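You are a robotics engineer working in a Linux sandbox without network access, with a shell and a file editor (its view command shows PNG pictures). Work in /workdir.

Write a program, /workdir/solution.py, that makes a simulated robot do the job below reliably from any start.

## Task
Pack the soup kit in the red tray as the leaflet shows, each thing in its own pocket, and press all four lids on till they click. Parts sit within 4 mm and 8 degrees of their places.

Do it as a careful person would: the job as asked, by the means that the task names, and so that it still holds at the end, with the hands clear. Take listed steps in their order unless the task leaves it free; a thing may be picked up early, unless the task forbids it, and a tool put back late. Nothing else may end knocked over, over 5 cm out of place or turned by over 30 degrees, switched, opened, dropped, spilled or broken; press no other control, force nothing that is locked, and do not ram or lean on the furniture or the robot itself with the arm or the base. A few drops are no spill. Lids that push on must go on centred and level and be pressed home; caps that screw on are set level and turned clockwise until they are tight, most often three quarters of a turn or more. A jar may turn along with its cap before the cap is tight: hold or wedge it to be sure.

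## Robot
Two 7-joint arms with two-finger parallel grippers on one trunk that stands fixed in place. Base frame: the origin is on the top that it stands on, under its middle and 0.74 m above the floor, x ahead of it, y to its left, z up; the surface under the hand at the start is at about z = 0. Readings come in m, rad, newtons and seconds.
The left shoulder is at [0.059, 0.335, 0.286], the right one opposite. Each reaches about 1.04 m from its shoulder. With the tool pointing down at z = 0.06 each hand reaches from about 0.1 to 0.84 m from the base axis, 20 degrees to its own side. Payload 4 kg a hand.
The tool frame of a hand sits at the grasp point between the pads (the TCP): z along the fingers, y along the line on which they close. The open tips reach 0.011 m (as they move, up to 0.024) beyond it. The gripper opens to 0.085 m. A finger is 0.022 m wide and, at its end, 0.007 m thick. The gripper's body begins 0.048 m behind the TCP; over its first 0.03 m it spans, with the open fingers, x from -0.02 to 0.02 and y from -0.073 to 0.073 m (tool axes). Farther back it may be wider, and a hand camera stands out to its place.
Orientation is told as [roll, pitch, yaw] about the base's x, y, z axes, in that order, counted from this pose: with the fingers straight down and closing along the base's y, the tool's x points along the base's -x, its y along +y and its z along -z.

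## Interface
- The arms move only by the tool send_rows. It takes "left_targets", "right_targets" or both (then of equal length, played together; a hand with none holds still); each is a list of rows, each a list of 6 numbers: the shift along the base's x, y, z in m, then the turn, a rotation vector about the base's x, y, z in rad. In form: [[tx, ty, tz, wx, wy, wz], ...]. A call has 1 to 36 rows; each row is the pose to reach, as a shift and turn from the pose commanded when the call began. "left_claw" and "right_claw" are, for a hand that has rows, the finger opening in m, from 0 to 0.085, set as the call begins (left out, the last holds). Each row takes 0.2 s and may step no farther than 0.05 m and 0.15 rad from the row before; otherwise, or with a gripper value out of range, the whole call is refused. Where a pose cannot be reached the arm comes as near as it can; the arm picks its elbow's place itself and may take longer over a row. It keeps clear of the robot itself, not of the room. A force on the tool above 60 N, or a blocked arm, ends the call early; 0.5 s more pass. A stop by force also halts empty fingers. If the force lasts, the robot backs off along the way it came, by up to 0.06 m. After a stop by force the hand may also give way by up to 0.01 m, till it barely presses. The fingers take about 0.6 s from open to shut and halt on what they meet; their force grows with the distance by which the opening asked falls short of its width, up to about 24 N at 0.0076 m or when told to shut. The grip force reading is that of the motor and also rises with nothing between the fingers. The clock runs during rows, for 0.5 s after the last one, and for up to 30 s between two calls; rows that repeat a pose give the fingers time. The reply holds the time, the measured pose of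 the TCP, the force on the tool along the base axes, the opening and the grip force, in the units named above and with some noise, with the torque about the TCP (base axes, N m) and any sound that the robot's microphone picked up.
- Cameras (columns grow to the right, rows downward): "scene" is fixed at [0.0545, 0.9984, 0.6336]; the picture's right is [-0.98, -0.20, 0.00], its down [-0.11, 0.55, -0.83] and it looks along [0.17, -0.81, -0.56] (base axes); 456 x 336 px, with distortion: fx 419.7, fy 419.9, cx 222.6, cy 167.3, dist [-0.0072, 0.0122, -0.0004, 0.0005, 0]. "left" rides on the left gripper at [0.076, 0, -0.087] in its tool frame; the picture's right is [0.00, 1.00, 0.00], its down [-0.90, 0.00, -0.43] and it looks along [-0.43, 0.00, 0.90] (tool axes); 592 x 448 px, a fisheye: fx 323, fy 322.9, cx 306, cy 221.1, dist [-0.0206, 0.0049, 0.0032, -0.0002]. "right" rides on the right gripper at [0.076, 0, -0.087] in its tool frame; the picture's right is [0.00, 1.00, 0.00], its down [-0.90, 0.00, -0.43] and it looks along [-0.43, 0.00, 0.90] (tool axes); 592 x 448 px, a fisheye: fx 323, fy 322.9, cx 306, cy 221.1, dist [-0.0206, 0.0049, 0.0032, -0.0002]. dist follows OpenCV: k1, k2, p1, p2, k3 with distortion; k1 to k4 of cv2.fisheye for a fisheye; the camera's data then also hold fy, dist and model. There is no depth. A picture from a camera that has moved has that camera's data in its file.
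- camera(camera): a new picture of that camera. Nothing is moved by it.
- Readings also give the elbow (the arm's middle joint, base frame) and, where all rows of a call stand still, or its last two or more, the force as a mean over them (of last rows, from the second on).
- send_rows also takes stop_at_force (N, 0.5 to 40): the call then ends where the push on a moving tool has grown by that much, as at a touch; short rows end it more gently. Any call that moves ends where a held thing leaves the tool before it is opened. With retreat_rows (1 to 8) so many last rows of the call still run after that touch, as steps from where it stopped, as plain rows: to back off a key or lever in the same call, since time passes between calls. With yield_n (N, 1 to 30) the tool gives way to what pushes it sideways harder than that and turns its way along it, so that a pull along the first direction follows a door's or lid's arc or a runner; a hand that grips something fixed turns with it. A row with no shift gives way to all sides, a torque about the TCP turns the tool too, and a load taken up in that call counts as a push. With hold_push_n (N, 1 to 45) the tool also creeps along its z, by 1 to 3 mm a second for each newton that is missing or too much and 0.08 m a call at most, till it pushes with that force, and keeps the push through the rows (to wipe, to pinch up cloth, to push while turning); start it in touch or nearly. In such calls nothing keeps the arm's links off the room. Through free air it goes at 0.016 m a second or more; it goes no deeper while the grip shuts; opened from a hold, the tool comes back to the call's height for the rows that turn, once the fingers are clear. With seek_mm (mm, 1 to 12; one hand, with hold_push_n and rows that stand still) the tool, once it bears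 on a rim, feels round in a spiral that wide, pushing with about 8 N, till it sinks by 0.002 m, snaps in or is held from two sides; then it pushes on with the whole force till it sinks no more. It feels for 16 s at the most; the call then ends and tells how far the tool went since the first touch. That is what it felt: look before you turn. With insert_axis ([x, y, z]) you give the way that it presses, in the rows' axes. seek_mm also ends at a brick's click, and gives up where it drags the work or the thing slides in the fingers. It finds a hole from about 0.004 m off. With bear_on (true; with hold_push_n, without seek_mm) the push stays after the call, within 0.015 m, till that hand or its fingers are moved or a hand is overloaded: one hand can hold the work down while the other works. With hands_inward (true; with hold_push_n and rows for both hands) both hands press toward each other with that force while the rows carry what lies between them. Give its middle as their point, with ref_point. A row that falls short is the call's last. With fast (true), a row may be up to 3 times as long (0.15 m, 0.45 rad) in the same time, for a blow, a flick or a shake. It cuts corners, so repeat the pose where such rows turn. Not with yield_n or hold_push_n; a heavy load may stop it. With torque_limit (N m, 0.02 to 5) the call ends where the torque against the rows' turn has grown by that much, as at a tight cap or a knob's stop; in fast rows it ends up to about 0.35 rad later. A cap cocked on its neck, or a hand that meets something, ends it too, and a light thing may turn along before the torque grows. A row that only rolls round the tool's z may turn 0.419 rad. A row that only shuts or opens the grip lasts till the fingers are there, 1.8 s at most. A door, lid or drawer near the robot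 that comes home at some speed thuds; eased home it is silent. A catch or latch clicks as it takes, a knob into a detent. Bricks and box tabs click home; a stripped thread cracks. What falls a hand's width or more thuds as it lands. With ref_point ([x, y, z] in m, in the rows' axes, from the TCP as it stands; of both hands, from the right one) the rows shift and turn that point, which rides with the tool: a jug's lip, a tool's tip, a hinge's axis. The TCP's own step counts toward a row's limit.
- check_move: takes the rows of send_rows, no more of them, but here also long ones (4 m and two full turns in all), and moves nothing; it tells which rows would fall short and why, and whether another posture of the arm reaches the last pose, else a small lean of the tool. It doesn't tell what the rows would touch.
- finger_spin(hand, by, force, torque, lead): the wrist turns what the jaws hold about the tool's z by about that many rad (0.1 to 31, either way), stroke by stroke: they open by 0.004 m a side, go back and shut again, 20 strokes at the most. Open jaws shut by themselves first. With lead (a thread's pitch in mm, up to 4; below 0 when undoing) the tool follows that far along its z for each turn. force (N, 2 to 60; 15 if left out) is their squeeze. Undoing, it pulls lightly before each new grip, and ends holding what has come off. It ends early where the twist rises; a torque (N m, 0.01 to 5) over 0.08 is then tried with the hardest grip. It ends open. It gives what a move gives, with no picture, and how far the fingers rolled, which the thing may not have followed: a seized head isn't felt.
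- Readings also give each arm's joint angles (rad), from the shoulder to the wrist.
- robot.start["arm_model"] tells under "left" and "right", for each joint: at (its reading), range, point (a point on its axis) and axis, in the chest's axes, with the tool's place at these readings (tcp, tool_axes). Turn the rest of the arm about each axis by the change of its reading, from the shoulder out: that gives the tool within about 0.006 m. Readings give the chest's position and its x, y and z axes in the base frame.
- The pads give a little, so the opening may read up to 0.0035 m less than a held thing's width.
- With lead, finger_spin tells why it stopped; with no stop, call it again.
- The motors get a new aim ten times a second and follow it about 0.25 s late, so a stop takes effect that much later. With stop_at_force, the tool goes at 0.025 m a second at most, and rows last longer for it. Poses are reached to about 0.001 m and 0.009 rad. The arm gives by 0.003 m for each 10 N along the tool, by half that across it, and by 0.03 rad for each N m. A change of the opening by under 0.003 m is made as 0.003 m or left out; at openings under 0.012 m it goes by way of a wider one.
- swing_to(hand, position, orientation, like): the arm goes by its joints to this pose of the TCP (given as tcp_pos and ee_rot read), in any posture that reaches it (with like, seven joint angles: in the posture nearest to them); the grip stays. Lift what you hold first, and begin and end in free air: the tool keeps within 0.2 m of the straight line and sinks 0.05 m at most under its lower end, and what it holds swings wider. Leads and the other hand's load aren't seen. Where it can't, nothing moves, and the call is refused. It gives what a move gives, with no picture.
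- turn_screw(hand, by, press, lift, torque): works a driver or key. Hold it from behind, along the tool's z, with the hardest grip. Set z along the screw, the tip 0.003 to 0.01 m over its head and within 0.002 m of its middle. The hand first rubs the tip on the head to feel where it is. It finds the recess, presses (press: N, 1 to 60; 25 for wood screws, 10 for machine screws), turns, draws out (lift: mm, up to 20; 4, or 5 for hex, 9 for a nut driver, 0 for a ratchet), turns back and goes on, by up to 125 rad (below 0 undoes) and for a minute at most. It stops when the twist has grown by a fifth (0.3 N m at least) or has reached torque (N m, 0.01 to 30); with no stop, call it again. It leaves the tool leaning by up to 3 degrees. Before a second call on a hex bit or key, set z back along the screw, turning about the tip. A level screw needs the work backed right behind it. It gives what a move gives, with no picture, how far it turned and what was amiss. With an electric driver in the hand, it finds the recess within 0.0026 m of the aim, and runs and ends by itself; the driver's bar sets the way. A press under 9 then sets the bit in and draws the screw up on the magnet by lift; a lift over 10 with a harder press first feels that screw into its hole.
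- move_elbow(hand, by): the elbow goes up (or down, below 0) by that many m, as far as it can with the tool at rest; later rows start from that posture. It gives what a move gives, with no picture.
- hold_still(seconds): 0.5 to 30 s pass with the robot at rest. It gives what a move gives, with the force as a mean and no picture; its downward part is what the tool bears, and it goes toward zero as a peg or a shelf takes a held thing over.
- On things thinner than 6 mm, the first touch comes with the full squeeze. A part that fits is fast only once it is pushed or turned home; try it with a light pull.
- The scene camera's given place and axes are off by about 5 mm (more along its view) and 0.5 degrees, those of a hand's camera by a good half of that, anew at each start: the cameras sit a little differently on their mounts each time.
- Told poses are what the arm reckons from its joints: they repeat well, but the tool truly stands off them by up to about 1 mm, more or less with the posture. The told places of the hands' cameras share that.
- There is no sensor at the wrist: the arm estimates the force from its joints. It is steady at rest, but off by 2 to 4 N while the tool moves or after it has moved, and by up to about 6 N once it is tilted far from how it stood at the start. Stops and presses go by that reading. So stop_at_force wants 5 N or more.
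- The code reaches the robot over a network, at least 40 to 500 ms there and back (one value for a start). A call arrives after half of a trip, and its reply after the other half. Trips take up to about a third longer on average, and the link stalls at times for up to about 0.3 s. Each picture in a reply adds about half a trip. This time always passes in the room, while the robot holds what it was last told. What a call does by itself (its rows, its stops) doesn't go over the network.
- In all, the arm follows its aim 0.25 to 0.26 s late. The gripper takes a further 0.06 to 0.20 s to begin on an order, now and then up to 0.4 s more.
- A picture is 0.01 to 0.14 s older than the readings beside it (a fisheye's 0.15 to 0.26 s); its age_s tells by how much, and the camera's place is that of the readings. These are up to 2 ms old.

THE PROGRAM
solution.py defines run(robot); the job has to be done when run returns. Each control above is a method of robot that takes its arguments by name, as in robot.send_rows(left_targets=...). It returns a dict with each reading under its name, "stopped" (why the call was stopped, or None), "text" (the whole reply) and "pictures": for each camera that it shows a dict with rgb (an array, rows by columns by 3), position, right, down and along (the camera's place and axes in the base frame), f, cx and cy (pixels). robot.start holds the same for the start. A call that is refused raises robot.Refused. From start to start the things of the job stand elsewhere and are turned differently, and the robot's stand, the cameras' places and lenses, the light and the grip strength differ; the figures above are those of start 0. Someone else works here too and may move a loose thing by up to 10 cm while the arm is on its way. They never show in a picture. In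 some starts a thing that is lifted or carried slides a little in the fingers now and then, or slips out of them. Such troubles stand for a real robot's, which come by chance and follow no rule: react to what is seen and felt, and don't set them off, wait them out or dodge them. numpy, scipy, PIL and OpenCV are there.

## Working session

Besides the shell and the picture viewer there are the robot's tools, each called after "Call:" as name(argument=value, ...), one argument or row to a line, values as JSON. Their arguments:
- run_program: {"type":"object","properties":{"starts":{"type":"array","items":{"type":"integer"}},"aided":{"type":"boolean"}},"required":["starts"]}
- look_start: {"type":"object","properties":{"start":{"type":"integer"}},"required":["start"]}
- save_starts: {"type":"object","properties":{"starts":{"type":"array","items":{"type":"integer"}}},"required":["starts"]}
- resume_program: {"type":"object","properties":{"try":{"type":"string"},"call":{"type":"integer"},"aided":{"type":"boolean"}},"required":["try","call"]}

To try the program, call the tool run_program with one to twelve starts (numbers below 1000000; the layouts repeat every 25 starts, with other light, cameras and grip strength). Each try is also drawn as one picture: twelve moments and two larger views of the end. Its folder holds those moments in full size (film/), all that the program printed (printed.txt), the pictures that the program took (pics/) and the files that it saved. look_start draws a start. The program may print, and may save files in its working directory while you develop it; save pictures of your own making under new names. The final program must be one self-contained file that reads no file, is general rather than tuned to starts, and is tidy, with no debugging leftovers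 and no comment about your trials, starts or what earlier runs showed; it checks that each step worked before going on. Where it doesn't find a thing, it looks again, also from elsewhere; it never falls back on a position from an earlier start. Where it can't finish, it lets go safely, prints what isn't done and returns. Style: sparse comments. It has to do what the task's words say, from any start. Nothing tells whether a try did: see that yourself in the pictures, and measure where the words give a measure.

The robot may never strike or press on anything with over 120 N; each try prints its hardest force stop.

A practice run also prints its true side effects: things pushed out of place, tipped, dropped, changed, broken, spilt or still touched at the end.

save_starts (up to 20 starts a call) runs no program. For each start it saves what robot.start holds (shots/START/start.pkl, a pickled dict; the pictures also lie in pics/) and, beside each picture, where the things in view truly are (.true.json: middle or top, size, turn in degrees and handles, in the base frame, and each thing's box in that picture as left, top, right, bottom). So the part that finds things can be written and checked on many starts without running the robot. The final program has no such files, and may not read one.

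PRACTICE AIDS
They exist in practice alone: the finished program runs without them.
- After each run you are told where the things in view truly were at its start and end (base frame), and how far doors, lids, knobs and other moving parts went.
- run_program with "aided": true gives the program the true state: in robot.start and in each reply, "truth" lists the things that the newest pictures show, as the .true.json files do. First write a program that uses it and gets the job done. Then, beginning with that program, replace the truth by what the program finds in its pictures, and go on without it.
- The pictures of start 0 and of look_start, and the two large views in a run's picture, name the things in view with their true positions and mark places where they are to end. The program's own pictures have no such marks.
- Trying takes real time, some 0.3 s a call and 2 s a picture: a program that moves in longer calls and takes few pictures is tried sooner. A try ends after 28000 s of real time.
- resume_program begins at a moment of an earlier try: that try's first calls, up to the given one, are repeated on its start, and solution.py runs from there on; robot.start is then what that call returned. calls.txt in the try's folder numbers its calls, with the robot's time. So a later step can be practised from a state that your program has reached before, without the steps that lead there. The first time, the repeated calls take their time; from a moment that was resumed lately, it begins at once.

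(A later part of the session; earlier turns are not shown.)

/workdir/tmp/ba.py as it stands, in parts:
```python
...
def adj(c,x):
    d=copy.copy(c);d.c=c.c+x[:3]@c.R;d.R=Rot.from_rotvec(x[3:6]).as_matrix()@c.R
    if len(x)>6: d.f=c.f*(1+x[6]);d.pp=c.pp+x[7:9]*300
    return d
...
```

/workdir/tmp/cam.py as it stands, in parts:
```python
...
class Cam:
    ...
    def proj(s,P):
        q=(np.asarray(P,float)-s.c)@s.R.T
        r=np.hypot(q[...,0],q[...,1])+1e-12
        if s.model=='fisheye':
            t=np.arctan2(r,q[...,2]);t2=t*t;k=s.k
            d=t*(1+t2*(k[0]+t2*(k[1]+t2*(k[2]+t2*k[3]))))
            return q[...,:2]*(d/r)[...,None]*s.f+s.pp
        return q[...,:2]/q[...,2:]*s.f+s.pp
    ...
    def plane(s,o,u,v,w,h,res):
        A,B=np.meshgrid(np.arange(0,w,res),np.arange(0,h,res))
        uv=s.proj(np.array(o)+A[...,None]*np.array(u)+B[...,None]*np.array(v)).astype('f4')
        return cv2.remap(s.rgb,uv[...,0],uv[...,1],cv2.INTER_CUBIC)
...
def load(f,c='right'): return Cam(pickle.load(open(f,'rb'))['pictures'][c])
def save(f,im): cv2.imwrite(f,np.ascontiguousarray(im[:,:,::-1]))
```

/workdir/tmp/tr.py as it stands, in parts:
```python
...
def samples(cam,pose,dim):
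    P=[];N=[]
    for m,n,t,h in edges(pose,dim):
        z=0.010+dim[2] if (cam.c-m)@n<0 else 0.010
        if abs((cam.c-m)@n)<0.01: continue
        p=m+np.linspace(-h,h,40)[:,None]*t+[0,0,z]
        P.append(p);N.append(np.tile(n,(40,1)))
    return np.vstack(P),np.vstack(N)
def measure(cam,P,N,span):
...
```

View /workdir/tmp/m0.png

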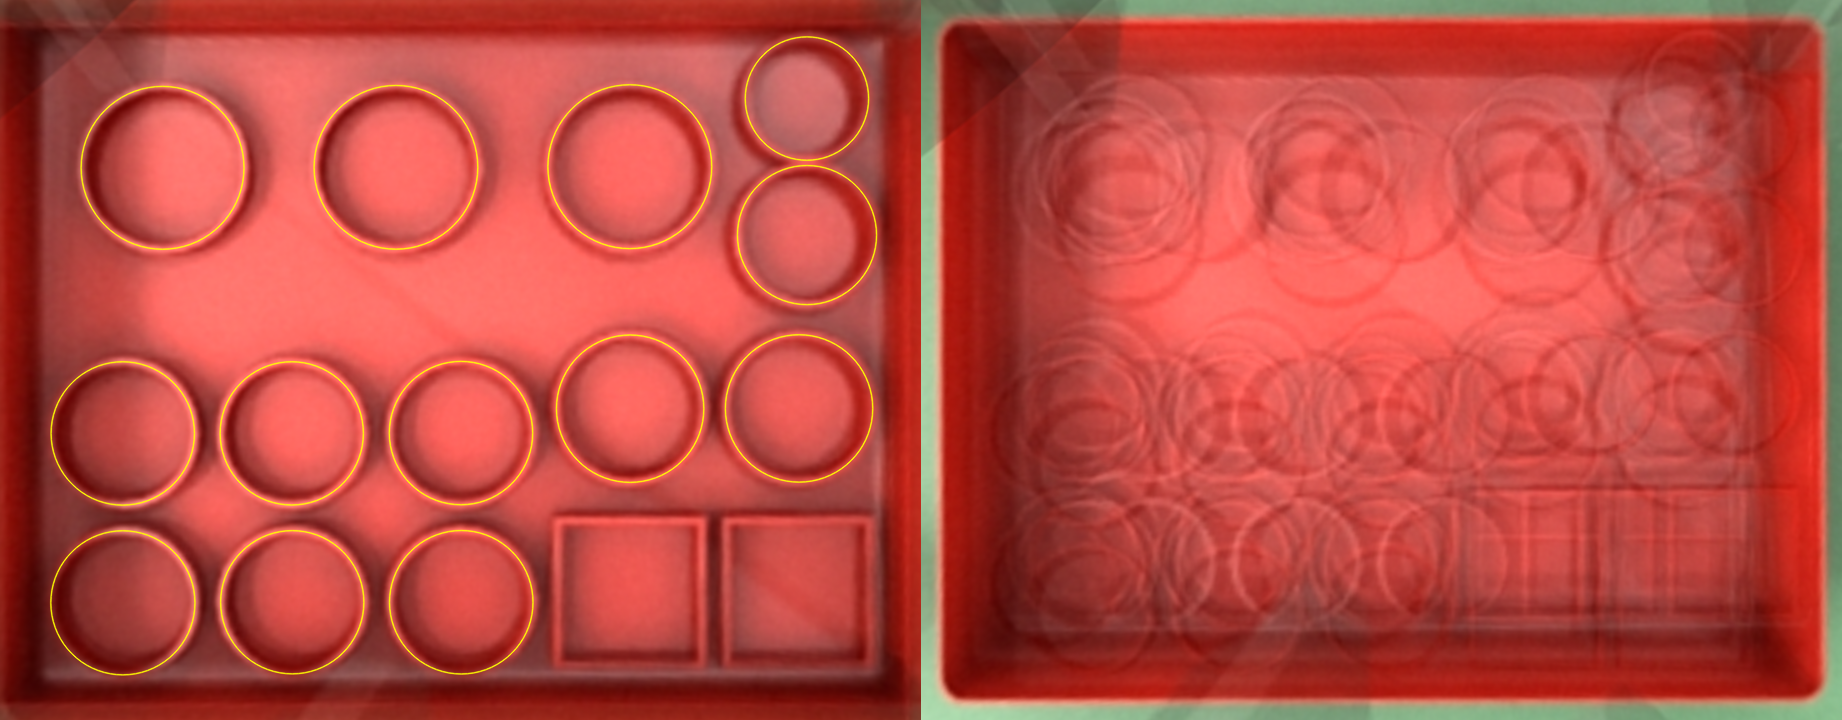

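```bash
cd /workdir; cat > tmp/lib1.py <<'E'
import numpy as np, cv2, pickle
from scipy.spatial.transform import Rotation as Rot
R0=np.diag([-1.,1,-1])
CAM=np.array([0.076,0,-0.087])
def Rz(a): return Rot.from_euler('z',a).as_matrix()
def Ry(a): return Rot.from_euler('y',a).as_matrix()
def ori(yaw,pitch=0,roll=0): return Rot.from_euler('xyz',[roll,pitch,yaw]).as_matrix()@R0
def ik(side,p,R):
    s=1 if side=='left' else -1
    w=p-R[:,2]*0.3095-np.array([0.06,0.33*s,0.2858])
    az=np.arctan2(w[1],w[0]);r=np.hypot(w[0],w[1]);d=np.linalg.norm(w);a,b=0.4208,0.3143
    j4=np.arccos(np.clip((d*d-a*a-b*b)/(2*a*b),-1,1));j2=np.arctan2(r,w[2])-np.arctan2(b*np.sin(j4),a+b*np.cos(j4))
    M=(Rz(az)@Ry(j2+j4)).T@R@Rz(np.pi)
    e=Rot.from_matrix(M).as_euler('ZYZ')
    if abs(e[0])>np.pi/2: e=np.array([e[0]+np.pi,-e[1],e[2]+np.pi])
    e=(e+np.pi)%(2*np.pi)-np.pi
    return [float(v) for v in (-s*az,j2,0,j4,s*e[0],e[1],s*e[2])]
class Arm:
    def __init__(s,robot,name):
        s.r=robot;s.n=name;s.sync(robot.start)
    def sync(s,d):
        s.d=d;s.p=np.array(d[s.n+'_tcp_pos']);s.R=ori(*d[s.n+'_ee_rot'][::-1]);s.F=np.array(d[s.n+'_force']);s.q=d[s.n+'_joint angles'];s.w=d[s.n+'_opening'];return d
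    def go(s,p,R=None,claw=None,step=0.04,hold=1,**kw):
        p=np.array(p,float);R=s.R if R is None else R
        d=p-s.p;w=Rot.from_matrix(R@s.R.T).as_rotvec()
        n=int(max(1,np.ceil(np.linalg.norm(d)/step),np.ceil(np.linalg.norm(w)/0.14)))
        rows=[list(map(float,np.r_[d,w]*min(1,(i+1)/n))) for i in range(n+hold)]
        a={s.n+'_targets':rows}
        if claw is not None:a[s.n+'_claw']=claw
        return s.sync(s.r.send_rows(**a,**kw))
    def swing(s,p,R):
        p=np.array(p,float);q=ik(s.n,p,R);t=s.d['t']
        try:
            s.sync(s.r.swing_to(hand=s.n,position=list(map(float,p)),orientation=list(map(float,Rot.from_matrix(R@R0).as_euler('xyz'))),like=q))
            print('swing',np.round(q,2),np.round(np.array(s.q)-q,2),((s.p-p)*1000).round(1),round(s.d['t']-t,1),s.d['stopped'])
        except s.r.Refused as e: print('refused',np.round(q,2),e)
    def shot(s,tag,cam=None):
        c=s.r.camera(camera=cam or s.n); c['state']={k:v for k,v in s.d.items() if k!='pictures'}
        pickle.dump(c,open(tag+'.pkl','wb'))
    def view(s,tgt,dist,R,tag,up=0.0,swing=False):
        al=np.array([-np.sin(0.444-up),0,np.cos(0.444-up)])
        p=np.array(tgt)-R@al*dist-R@CAM
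        if swing: s.swing(p,R)
        s.go(p,R,hold=2); s.shot(tag)
E
cat tmp/lib1.py > solution.py; cat >> solution.py <<'E'
def run(robot):
    R=Arm(robot,'right');L=Arm(robot,'left')
    T=np.array([0.382,0.1725,0])
    L.swing([0.36,0.62,0.3],ori(-0.8))
    R.swing([0.39,0.17,0.15],ori(0))
    R.go(R.p,claw=0.0,hold=3)
    for name,p,z in (('floor',T+[0.012,0.03,0],0.013),('rim',T+[0,-0.109,0],0.052),('ring',T+[-0.039,0.042,0],0.022),('mat',[0.27,0.1,0],0.01),('table',[0.3,-0.26,0],0.0),('lid',[0.36,-0.08,0],0.02),('handle',[0.418,-0.09,0],0.04)):
        R.go([R.p[0],R.p[1],0.12]);R.go([p[0],p[1],0.12],ori(0));R.go([p[0],p[1],z+0.024+0.012],ori(0));f0=R.F
        o=R.go([p[0],p[1],z+0.024-0.012],ori(0),step=0.002,stop_at_force=6)
        print(name,R.p,f0,R.F,o['stopped'])
        if name=='floor':print(o['text'][-400:])
    R.go([R.p[0],R.p[1],0.12])
    R.go([0.39,0.17,0.15],ori(0),claw=0.03);print(R.w)
    k=0
    for yaw,sg,x in ((-np.pi/2,-1,-0.083+0.015+0.006),(-np.pi/4,1,0)):
        if sg==1: x=0.083-0.012-(0.022+0.011)*0.707+0.001
        for zt in (0.049,0.045,0.040,0.035,0.030,0.025):
            R.go(T+[x-sg*0.025,0,0.12],ori(yaw));R.go(T+[x-sg*0.025,0,zt+0.024],ori(yaw))
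            o=R.go(T+[x,0,zt+0.024],ori(yaw),step=0.003,stop_at_force=10);print(k,zt,R.p,R.w,R.F,o['stopped'])
            R.go(T+[x-sg*0.025,0,zt+0.024],ori(yaw));R.go(T+[x-sg*0.025,0,0.12],ori(yaw))
            R.go([0.43,0.17,0.17],ori(0),hold=2);R.shot(f'p{k}');k+=1
    R.go([0.3,0,0.15],ori(0),claw=0.085)
    R.view([0.2,0.002,0.015],0.11,ori(0,0.0),'lid0',up=-0.1)
    R.view([0.2,0.002,0.015],0.13,ori(0,-0.5),'lid1',up=-0.1)
    R.go([0.3,-0.05,0.15],ori(0))
    R.view([0.35,-0.09,0.015],0.14,ori(0,-0.6),'lid2',up=-0.1)
    R.go([0.35,-0.1,0.2],ori(0))
    L.view([0.316,0.556,0.013],0.10,ori(0,0),'lime0',up=-0.25)
    L.go(L.p+[0,0,0.1])
    L.view([0.316,0.556,0.013],0.10,ori(-1.57,-0.6),'lime1',up=-0.25,swing=False)
    L.go([0.35,0.5,0.25],ori(-1.57))
    L.swing([0.40,0.22,0.25],ori(-np.pi/2));L.go(L.p,claw=0.03,hold=3)
    Rr=Rot.from_euler('z',np.pi/2).as_matrix()@ori(0,-np.pi/2+0.444)
    R.swing([0.40,-0.1,0.25],Rr)
    R.view(L.p+[0,0,0.01],0.20,Rr,'g0',up=0)
    for k,(y,c) in enumerate(((-np.pi/2,0.05),(-3*np.pi/4,0.03),(-np.pi,0.03))):
        L.go([0.40,0.22,0.25],ori(y),claw=c,hold=3);L.shot(f'g{k+1}','right')
E
```

```text
(no output)
```

Call:
run_program(
  starts=[3],
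)

```text
start 3: the program ran to its end; ended at 239 s after 143 calls; force stops 0; side effects: none; picture: runs/006_start3/film.png
truly, at the start (base frame, m): black soup ball middle [0.205, 0.211, 0.023], turned -104.0 degrees; black soup ball middle [0.142, 0.425, 0.013], turned 98.0 degrees; black soup ball middle [0.229, 0.482, 0.023], turned -78.0 degrees; white fish ball middle [0.311, 0.335, 0.023], turned -89.0 degrees; white fish ball middle [0.312, 0.408, 0.023], turned -78.0 degrees; white fish ball middle [0.147, 0.494, 0.013], turned -128.0 degrees; fried tofu piece middle [0.453, 0.38, 0.022], turned -21.0 degrees; fried tofu piece middle [0.39, 0.505, 0.022], turned 31.0 degrees; dumpling middle [0.495, 0.32, 0.024], turned -2.0 degrees; dumpling middle [0.443, 0.553, 0.014], turned -179.0 degrees; small lime middle [0.316, 0.556, 0.013], turned -11.0 degrees; braised quail egg middle [0.471, 0.458, 0.022], turned 139.0 degrees; white seasoning pot middle [0.147, 0.225, 0.013], turned 152.0 degrees; yellow seasoning pot middle [0.194, -0.07, 0.023], turned -138.0 degrees; blue seasoning pot middle [0.141, 0.293, 0.013], turned -98.0 degrees; pot lid middle [0.2, 0.002, 0.015], turned 19.0 degrees
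truly, at the end (base frame, m): black soup ball middle [0.205, 0.211, 0.023], turned -104.0 degrees; black soup ball middle [0.142, 0.425, 0.013], turned 98.0 degrees; black soup ball middle [0.229, 0.482, 0.023], turned -78.0 degrees; white fish ball middle [0.311, 0.335, 0.023], turned -89.0 degrees; white fish ball middle [0.312, 0.408, 0.023], turned -78.0 degrees; white fish ball middle [0.147, 0.494, 0.013], turned -128.0 degrees; fried tofu piece middle [0.453, 0.38, 0.022], turned -21.0 degrees; fried tofu piece middle [0.39, 0.505, 0.022], turned 31.0 degrees; dumpling middle [0.495, 0.32, 0.024], turned -2.0 degrees; dumpling middle [0.443, 0.553, 0.014], turned -179.0 degrees; small lime middle [0.316, 0.556, 0.013], turned -11.0 degrees; braised quail egg middle [0.471, 0.458, 0.022], turned 139.0 degrees; white seasoning pot middle [0.147, 0.225, 0.013], turned 152.0 degrees; yellow seasoning pot middle [0.181, -0.071, 0.019], turned -135.0 degrees; blue seasoning pot middle [0.141, 0.293, 0.013], turned -98.0 degrees; pot lid middle [0.2, 0.002, 0.015], turned 19.0 degrees
, 0.0], [0.0, 1.0, 0.0], [0.0, 0.0, 1.0]]
stopped in row 10 (right hand): the force on the tool changed by as much as was asked; the commanded pose now lies on the row's line, as far along as the tool got
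rim [0.3828 0.064  0.0747] [-0.8 -0.5  0.2] [-1.4 -0.2  2.5] stopped in row 10 (right hand): the force on the tool changed by as much as was asked; the commanded pose now lies on the row's line, as far along as the tool got
ring [0.3441 0.215  0.045 ] [-1.  -1.4  1.5] [-0.5 -0.7  1. ] stopped in row 11 (right hand): the force on the tool changed by as much as was asked; the commanded pose now lies on the row's line, as far along as the tool got
mat [0.2703 0.0996 0.034 ] [-0.2 -0.8  0.9] [-1.8 -1.2  1. ] stopped in row 9 (right hand): the force on the tool changed by as much as was asked; the commanded pose now lies on the row's line, as far along as the tool got
table [ 0.3008 -0.2599  0.0239] [-0.1 -0.9  0.3] [-0.3 -1.4  1. ] stopped in row 8 (right hand): the force on the tool changed by as much as was asked; the commanded pose now lies on the row's line, as far along as the tool got
lid [ 0.3604 -0.0797  0.045 ] [-0.7 -1.6  0.4] [-1.1 -1.4  0.1] stopped in row 8 (right hand): the force on the tool changed by as much as was asked; the commanded pose now lies on the row's line, as far along as the tool got
handle [ 0.4186 -0.089   0.0657] [ 0.1 -0.5  0.6] [-0.5 -0.8  1.3] stopped in row 9 (right hand): the force on the tool changed by as much as was asked; the commanded pose now lies on the row's line, as far along as the tool got
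0.03
0 0.049 [0.3202 0.1728 0.0728] 0.03 [ 0.  -1.2 -0.2] None
1 0.045 [0.3199 0.1727 0.0694] 0.03 [ 0.3 -0.4 -0.2] None
2 0.04 [0.3197 0.1723 0.065 ] 0.03 [-1.1 -0.3  0.7] None
3 0.035 [0.3203 0.1725 0.059 ] 0.03 [-0.7 -0.3  0.6] None
4 0.03 [0.3195 0.1724 0.0536] 0.03 [ 0.5 -1.1  0.1] None
5 0.025 [0.3193 0.1727 0.0498] 0.03 [-0.5 -1.4 -1. ] None
6 0.049 [0.431  0.1726 0.0723] 0.03 [-0.5 -0.2  0.4] None
7 0.045 [0.4307 0.1724 0.069 ] 0.03 [-1.3 -1.1  1.1] None
8 0.04 [0.4309 0.1721 0.0635] 0.03 [-0.6 -0.7 -0.1] None
9 0.035 [0.431  0.1712 0.0586] 0.03 [-0.3 -0.5  0.2] None
10 0.03 [0.4304 0.1725 0.0537] 0.03 [-1.  -0.7  1. ] None
11 0.025 [0.431  0.1723 0.0494] 0.03 [-0.5 -1.7  0.1] None
swing [ 0.31  0.18  0.    1.85  0.    1.11 -1.88] [-0.01  0.   -0.    0.    0.   -0.    0.  ] [ 0.3 -0.5 -0.1] 4.1 None
swing [-0.14  0.48  0.    2.17 -1.23  1.25 -0.52] [-0.01 -0.   -0.01 -0.    0.01  0.    0.  ] [ 0.  -0.3 -0.2] 25.2 None
```

```bash
cd /workdir; head -4 runs/006_start3/printed.txt; cat > tmp/a.py <<'E'
import sys;sys.path.insert(0,'tmp')
from tr import *
x,xl=np.load('tmp/x3.npy')
D='runs/006_start3/'
def fitpose(C,pose):
    pose=np.array(pose)
    for span in (20,10,5,4):
        P,N=samples(C,pose,x[12:]);ok,uv,n=measure(C,P,N,span)
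        loc=((P-np.r_[pose[:2],0])@Rot.from_euler('z',pose[2]).as_matrix())[ok]
        f=lambda q:((C.proj(loc@Rot.from_euler('z',q[2]).as_matrix().T+np.r_[q[:2],0])-uv[ok])*n[ok]).sum(1)
        pose=least_squares(f,pose,loss='soft_l1',f_scale=0.3,x_scale=0.001).x
    return pose
p=x[9:12]
for k in range(12):
    p=fitpose(adj(load(D+f'p{k}.pkl'),x[:9]),p);print(k,(p*1000).round(1))
ims=[load(D+f'{t}.pkl',c).rgb for t,c in [('lid0','right'),('lid1','right'),('lid2','right'),('lime0','left'),('lime1','left'),('g0','right')]]
save('tmp/m0.png',np.vstack([np.hstack(ims[:3]),np.hstack(ims[3:])]))
ims=[]
for i,t in enumerate(['g0','g1','g2','g3']):
    c=adj(load(D+t+'.pkl'),x[:9]);p=np.array([0.4,0.22,0.25])
    im=c.plane(p+[-0.01,0,0.05],[1,0,0],[0,0,-1],0.07,0.08,0.0001*1.6)
    im=(255*(im/255.)**0.6).astype('u1')
    for k in range(0,9): cv2.line(im,(0,int(k*62.5)),(600,int(k*62.5)),(255,0,0),1);cv2.line(im,(int(k*62.5),0),(int(k*62.5),600),(255,0,0),1)
    ims.append(im)
save('tmp/m1.png',np.hstack(ims))
E
python3 tmp/a.py
```

```text
swing [-0.77  0.27  0.    1.56  0.    1.31 -1.57] [ 0.03 -0.    0.05  0.01 -0.02 -0.    0.01] [-0.1 -0.3  0.3] 3.6 None
swing [ 0.99  0.82  0.    1.13 -0.    1.2   2.15] [ 0.   -0.    0.01  0.   -0.01 -0.    0.01] [-0.2  0.4 -0.2] 5.4 None
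floor [0.3948 0.203  0.0371] [-0.5 -0.7 -0.4] [-0.1 -0.2  0.9] stopped in row 10 (right hand): the force on the tool changed by as much as was asked; the commanded pose now lies on the row's line, as far along as the tool got
0.017, 1.082, 0.017, 1.038, 2.124]
0 [380.6 174.2   0. ]
1 [375.6 174.1  -1.4]
2 [374.2 174.5  -4. ]
3 [373.9 174.4  -2.9]
4 [373.7 174.4  -3.7]
5 [373.6 174.2  -4.1]
6 [373.5 174.3  -3.6]
7 [373.6 174.3  -3.8]
8 [373.1 174.3  -3.5]
9 [373.6 174.3  -3.5]
10 [373.1 174.2  -3.4]
11 [373.3 174.3  -3.2]
```

View /workdir/tmp/m0.png

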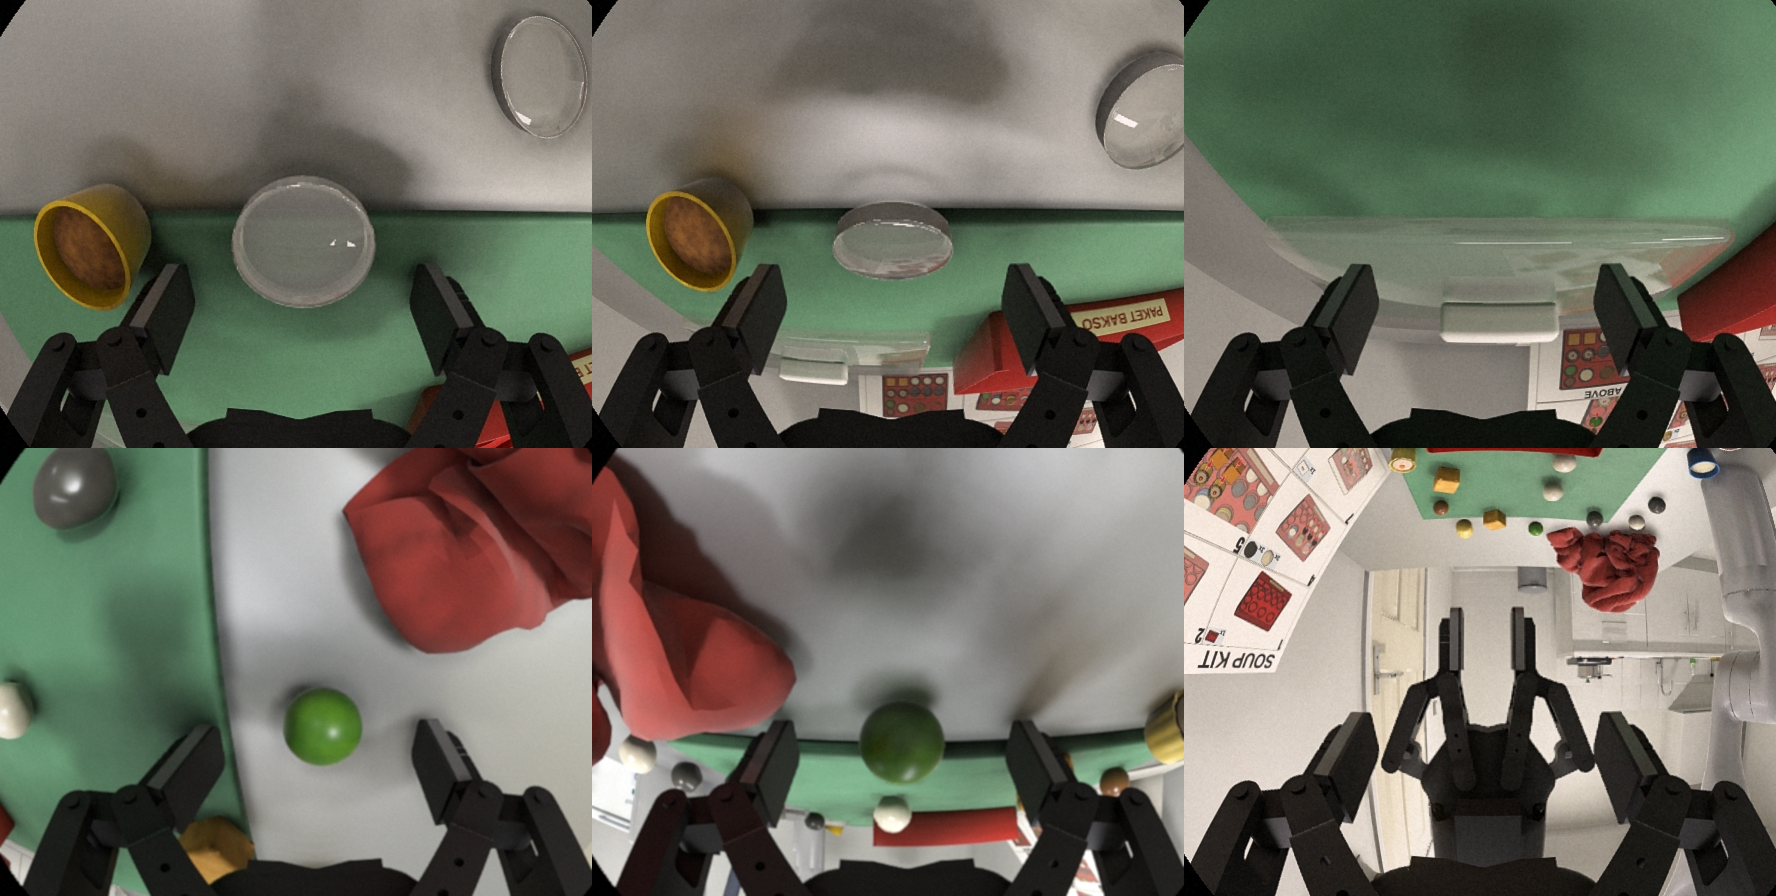

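View /workdir/tmp/m1.png

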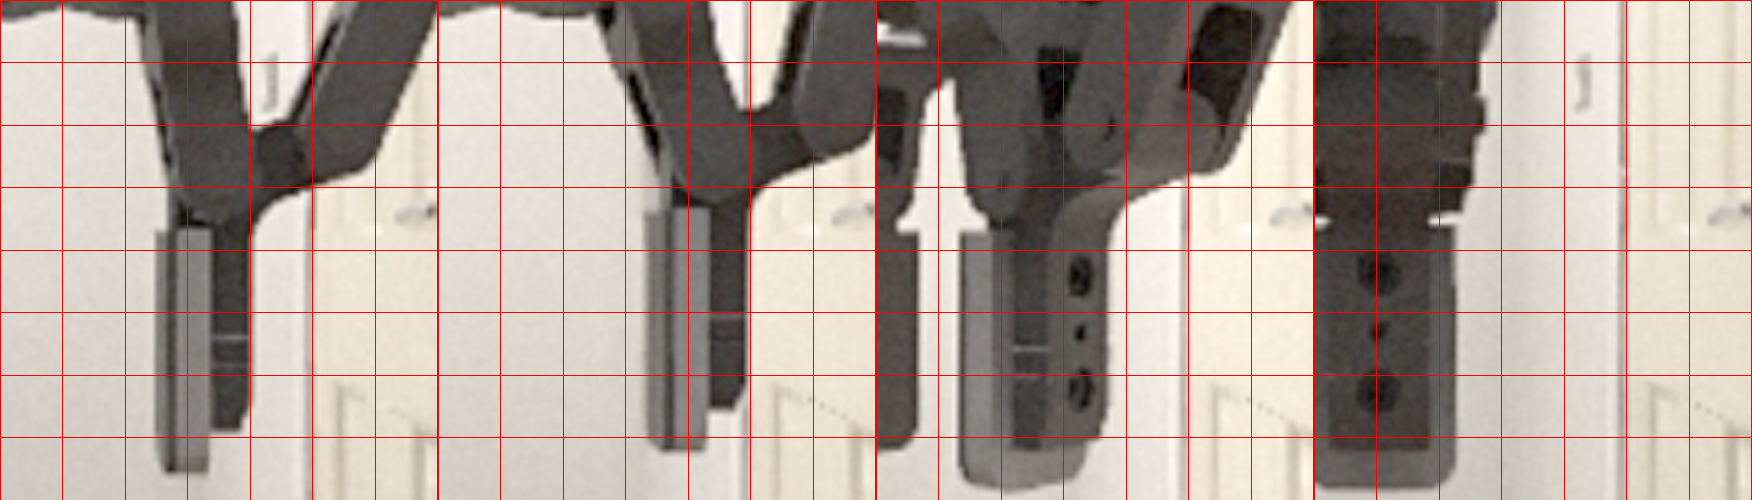

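```bash
cd /workdir; cat tmp/lib1.py > solution.py; cat >> solution.py <<'E'
def run(robot):
    R=Arm(robot,'right');L=Arm(robot,'left')
    def look(A,c,yaw,pitch):
        M=ori(yaw,pitch);p=np.array(c)-M@CAM;q=ik(A.n,p,M)
        try:
            A.sync(robot.swing_to(hand=A.n,position=list(map(float,p)),orientation=list(map(float,Rot.from_matrix(M@R0).as_euler('xyz'))),like=q))
        except robot.Refused as e: print('refused',c,np.round(q,2),e)
        robot.hold_still(seconds=0.5)
        robot.camera(camera=A.n)
    h=np.pi/2
    im=robot.start['pictures']['right']
    rgb=im['rgb'].astype(float);m=((rgb[...,0]>2*rgb[...,1])&(rgb[...,0]>50)).astype('u1')
    n,lab,st,ce=cv2.connectedComponentsWithStats(m);k=1+st[1:,4].argmax()
    ty=im['position'][1]+(ce[k][0]-306)/323*(im['position'][2]-0.03)
    look(L,[0.33,0.60,0.40],-h,0.0)
    look(R,[0.27,-0.20,0.34],-h,0.25)
    look(R,[0.24,0.08,0.34],-h,0.25)
    look(R,[0.38,ty+0.03,0.26],-h,0.2)
    look(R,[0.39,ty,0.30],-2*h,0.2)
    look(R,[0.38,ty-0.03,0.26],-3*h,0.2)
    look(R,[0.24,0.15,0.34],-3*h,0.25)
    look(R,[0.27,-0.10,0.34],-3*h,0.25)
    look(R,[0.42,-0.32,0.40],-2*h,0.0)
    look(L,[0.33,0.45,0.34],-h,0.25)
    look(L,[0.35,0.25,0.34],-h,0.25)
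    look(L,[0.38,ty+0.03,0.26],-h,0.2)
    look(L,[0.39,ty,0.30],-2*h,0.2)
    look(L,[0.38,ty-0.03,0.26],-3*h,0.2)
    look(L,[0.35,0.32,0.34],-3*h,0.25)
    look(L,[0.33,0.52,0.34],-3*h,0.25)
E
python3 - <<'E'
exec(open('/workdir/tmp/lib1.py').read())
h=np.pi/2;ty=0.17
for s,c,y,p in [('left',[0.33,0.60,0.40],-h,0.0),('right',[0.27,-0.20,0.34],-h,0.25),('right',[0.24,0.08,0.34],-h,0.25),('right',[0.38,ty+0.03,0.26],-h,0.2),('right',[0.39,ty,0.30],-2*h,0.2),('right',[0.38,ty-0.03,0.26],-3*h,0.2),('right',[0.24,0.15,0.34],-3*h,0.25),('right',[0.27,-0.10,0.34],-3*h,0.25),('right',[0.42,-0.32,0.40],-2*h,0.0),('left',[0.33,0.45,0.34],-h,0.25),('left',[0.35,0.25,0.34],-h,0.25),('left',[0.38,ty+0.03,0.26],-h,0.2),('left',[0.39,ty,0.30],-2*h,0.2),('left',[0.38,ty-0.03,0.26],-3*h,0.2),('left',[0.35,0.32,0.34],-3*h,0.25),('left',[0.33,0.52,0.34],-3*h,0.25)]:
    M=ori(y,p);P=np.array(c)-M@CAM;print(s,P.round(3),np.round(ik(s,P,M),2))
E
```

```text
left [0.33  0.524 0.313] [-0.62  0.07  0.    1.77  0.    1.3  -0.95]
right [ 0.27  -0.252  0.237] [ 0.01 -0.14  0.    2.26 -0.29  1.03  1.72]
right [0.24  0.028 0.237] [ 1.    0.16  0.    1.96 -0.18  0.82  0.68]
right [0.38  0.143 0.16 ] [ 0.91  0.64  0.    1.47 -0.16  0.88  0.75]
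right [0.333 0.17  0.2  ] [ 1.17  0.64  0.    1.32  0.21  1.11 -1.26]
right [0.38  0.197 0.16 ] [ 1.07  1.02  0.    0.69  0.1   1.61 -2.65]
right [0.24  0.202 0.237] [ 1.28  0.87  0.    0.77  0.07  1.74 -2.85]
right [ 0.27  -0.048  0.237] [ 1.04  0.33  0.    1.72  0.13  1.3  -2.66]
right [ 0.344 -0.32   0.313] [ 0.04 -0.04  0.    1.88 -0.    1.3  -0.04]
left [0.33  0.398 0.237] [ 0.03  0.01  0.    2.13  0.29  1.03 -1.76]
left [0.35  0.198 0.237] [ 0.62  0.21  0.    1.9   0.22  1.19 -2.29]
left [0.38  0.143 0.16 ] [ 0.66  0.41  0.    1.88  0.19  0.98 -2.35]
left [0.333 0.17  0.2  ] [ 0.65  0.06  0.    2.21  0.18  0.72 -0.78]
left [0.38  0.197 0.16 ] [ 0.22  0.27  0.    2.12 -0.29  0.73  1.57]
left [0.35  0.372 0.237] [-0.39  0.11  0.    2.02 -0.26  1.12  2.08]
left [0.33  0.572 0.237] [-0.87  0.34  0.    1.72 -0.17  1.28  2.5 ]
```

Call:
run_program(
  starts=[0,8],
)

```text
start 0: the program ran to its end; ended at 83 s after 48 calls; force stops 0; side effects: none; picture: runs/007_start0/film.png
truly, at the start (base frame, m): black soup ball middle [0.153, 0.45, 0.013], turned -70.0 degrees; black soup ball middle [0.159, 0.373, 0.013], turned 104.0 degrees; black soup ball middle [0.143, 0.319, 0.013], turned 178.0 degrees; white fish ball middle [0.311, 0.335, 0.023], turned -89.0 degrees; white fish ball middle [0.312, 0.408, 0.023], turned -78.0 degrees; white fish ball middle [0.31, 0.479, 0.023], turned -83.0 degrees; fried tofu piece middle [0.391, 0.331, 0.022], turned -115.0 degrees; fried tofu piece middle [0.524, 0.426, 0.018], turned 16.0 degrees; dumpling middle [0.452, 0.321, 0.024], turned 116.0 degrees; dumpling middle [0.397, 0.42, 0.024], turned 89.0 degrees; small lime middle [0.322, 0.546, 0.013], turned -177.0 degrees; braised quail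 egg middle [0.47, 0.497, 0.022], turned 121.0 degrees; white seasoning pot middle [0.157, 0.226, 0.013], turned 31.0 degrees; yellow seasoning pot middle [0.152, -0.018, 0.013], turned -40.0 degrees; blue seasoning pot middle [0.253, 0.19, 0.023], turned -120.0 degrees; pot lid middle [0.282, -0.042, 0.015], turned -69.0 degrees
truly, at the end (base frame, m): black soup ball middle [0.153, 0.45, 0.013], turned -70.0 degrees; black soup ball middle [0.159, 0.373, 0.013], turned 104.0 degrees; black soup ball middle [0.143, 0.319, 0.013], turned 178.0 degrees; white fish ball middle [0.311, 0.335, 0.023], turned -89.0 degrees; white fish ball middle [0.312, 0.408, 0.023], turned -78.0 degrees; white fish ball middle [0.31, 0.479, 0.023], turned -83.0 degrees; fried tofu piece middle [0.391, 0.331, 0.022], turned -115.0 degrees; fried tofu piece middle [0.524, 0.426, 0.018], turned 16.0 degrees; dumpling middle [0.452, 0.321, 0.024], turned 116.0 degrees; dumpling middle [0.397, 0.42, 0.024], turned 89.0 degrees; small lime middle [0.322, 0.546, 0.013], turned -177.0 degrees; braised quail egg middle [0.47, 0.497, 0.022], turned 121.0 degrees; white seasoning pot middle [0.157, 0.226, 0.013], turned 31.0 degrees; yellow seasoning pot middle [0.152, -0.018, 0.013], turned -40.0 degrees; blue seasoning pot middle [0.253, 0.19, 0.023], turned -120.0 degrees; pot lid middle [0.282, -0.042, 0.015], turned -69.0 degrees

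start 8: the program ran to its end; ended at 84 s after 48 calls; force stops 0; side effects: none; picture: runs/007_start8/film.png
truly, at the start (base frame, m): black soup ball middle [0.272, 0.235, 0.023], turned -153.0 degrees; black soup ball middle [0.229, 0.307, 0.023], turned -93.0 degrees; black soup ball middle [0.229, 0.382, 0.023], turned -78.0 degrees; white fish ball middle [0.138, 0.358, 0.013], turned 172.0 degrees; white fish ball middle [0.131, 0.259, 0.013], turned 133.0 degrees; white fish ball middle [0.31, 0.379, 0.023], turned -83.0 degrees; fried tofu piece middle [0.391, 0.231, 0.022], turned -115.0 degrees; fried tofu piece middle [0.412, 0.331, 0.022], turned -49.0 degrees; dumpling middle [0.472, 0.23, 0.024], turned -91.0 degrees; dumpling middle [0.537, 0.304, 0.015], turned 87.0 degrees; small lime middle [0.35, 0.299, 0.023], turned -62.0 degrees; braised quail egg middle [0.461, 0.353, 0.022], turned 76.0 degrees; white seasoning pot middle [0.221, 0.101, 0.023], turned -127.0 degrees; yellow seasoning pot middle [0.202, -0.009, 0.023], turned -33.0 degrees; blue seasoning pot middle [0.147, 0.166, 0.013], turned 68.0 degrees; pot lid middle [0.184, -0.1, 0.012], turned 139.0 degrees
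truly, at the end (base frame, m): black soup ball middle [0.272, 0.235, 0.023], turned -153.0 degrees; black soup ball middle [0.229, 0.307, 0.023], turned -93.0 degrees; black soup ball middle [0.229, 0.382, 0.023], turned -78.0 degrees; white fish ball middle [0.138, 0.358, 0.013], turned 172.0 degrees; white fish ball middle [0.131, 0.259, 0.013], turned 133.0 degrees; white fish ball middle [0.31, 0.379, 0.023], turned -83.0 degrees; fried tofu piece middle [0.391, 0.231, 0.022], turned -115.0 degrees; fried tofu piece middle [0.412, 0.331, 0.022], turned -49.0 degrees; dumpling middle [0.472, 0.23, 0.024], turned -91.0 degrees; dumpling middle [0.537, 0.304, 0.015], turned 87.0 degrees; small lime middle [0.35, 0.299, 0.023], turned -62.0 degrees; braised quail egg middle [0.461, 0.353, 0.022], turned 76.0 degrees; white seasoning pot middle [0.221, 0.101, 0.023], turned -127.0 degrees; yellow seasoning pot middle [0.202, -0.009, 0.023], turned -33.0 degrees; blue seasoning pot middle [0.147, 0.166, 0.013], turned 68.0 degrees; pot lid middle [0.184, -0.1, 0.012], turned 139.0 degrees
```

```bash
cd /workdir; cat > tmp/data.py <<'E'
import glob,json,numpy as np,cv2
def pics(run):
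    out=[]
    for f in sorted(glob.glob(run+'/pics/*.json')):
        if 'true' in f: continue
        n,c=f.split('/')[-1][:-5].split('_')
        d=json.load(open(f));d['rgb']=cv2.imread(f[:-5]+'.png')[:,:,::-1].copy()
        out.append((int(n),c,d))
    return sorted(out,key=lambda t:t[0])
def sheet(ims,cols,f,scale=1):
    ims=[cv2.resize(i,None,fx=scale,fy=scale,interpolation=cv2.INTER_AREA if scale<1 else cv2.INTER_CUBIC) for i in ims]
    h=max(i.shape[0] for i in ims);w=max(i.shape[1] for i in ims)
    ims=[np.pad(i,((0,h-i.shape[0]),(0,w-i.shape[1]),(0,0))) for i in ims]
    while len(ims)%cols: ims.append(ims[0]*0)
    cv2.imwrite(f,np.vstack([np.hstack(ims[i:i+cols]) for i in range(0,len(ims),cols)])[:,:,::-1])
E
python3 - <<'E'
import sys;sys.path.insert(0,'tmp')
from data import *
sheet([d['rgb'] for n,c,d in pics('runs/007_start8') if n],4,'tmp/m0.png',0.75)
E
```

```text
(no output)
```

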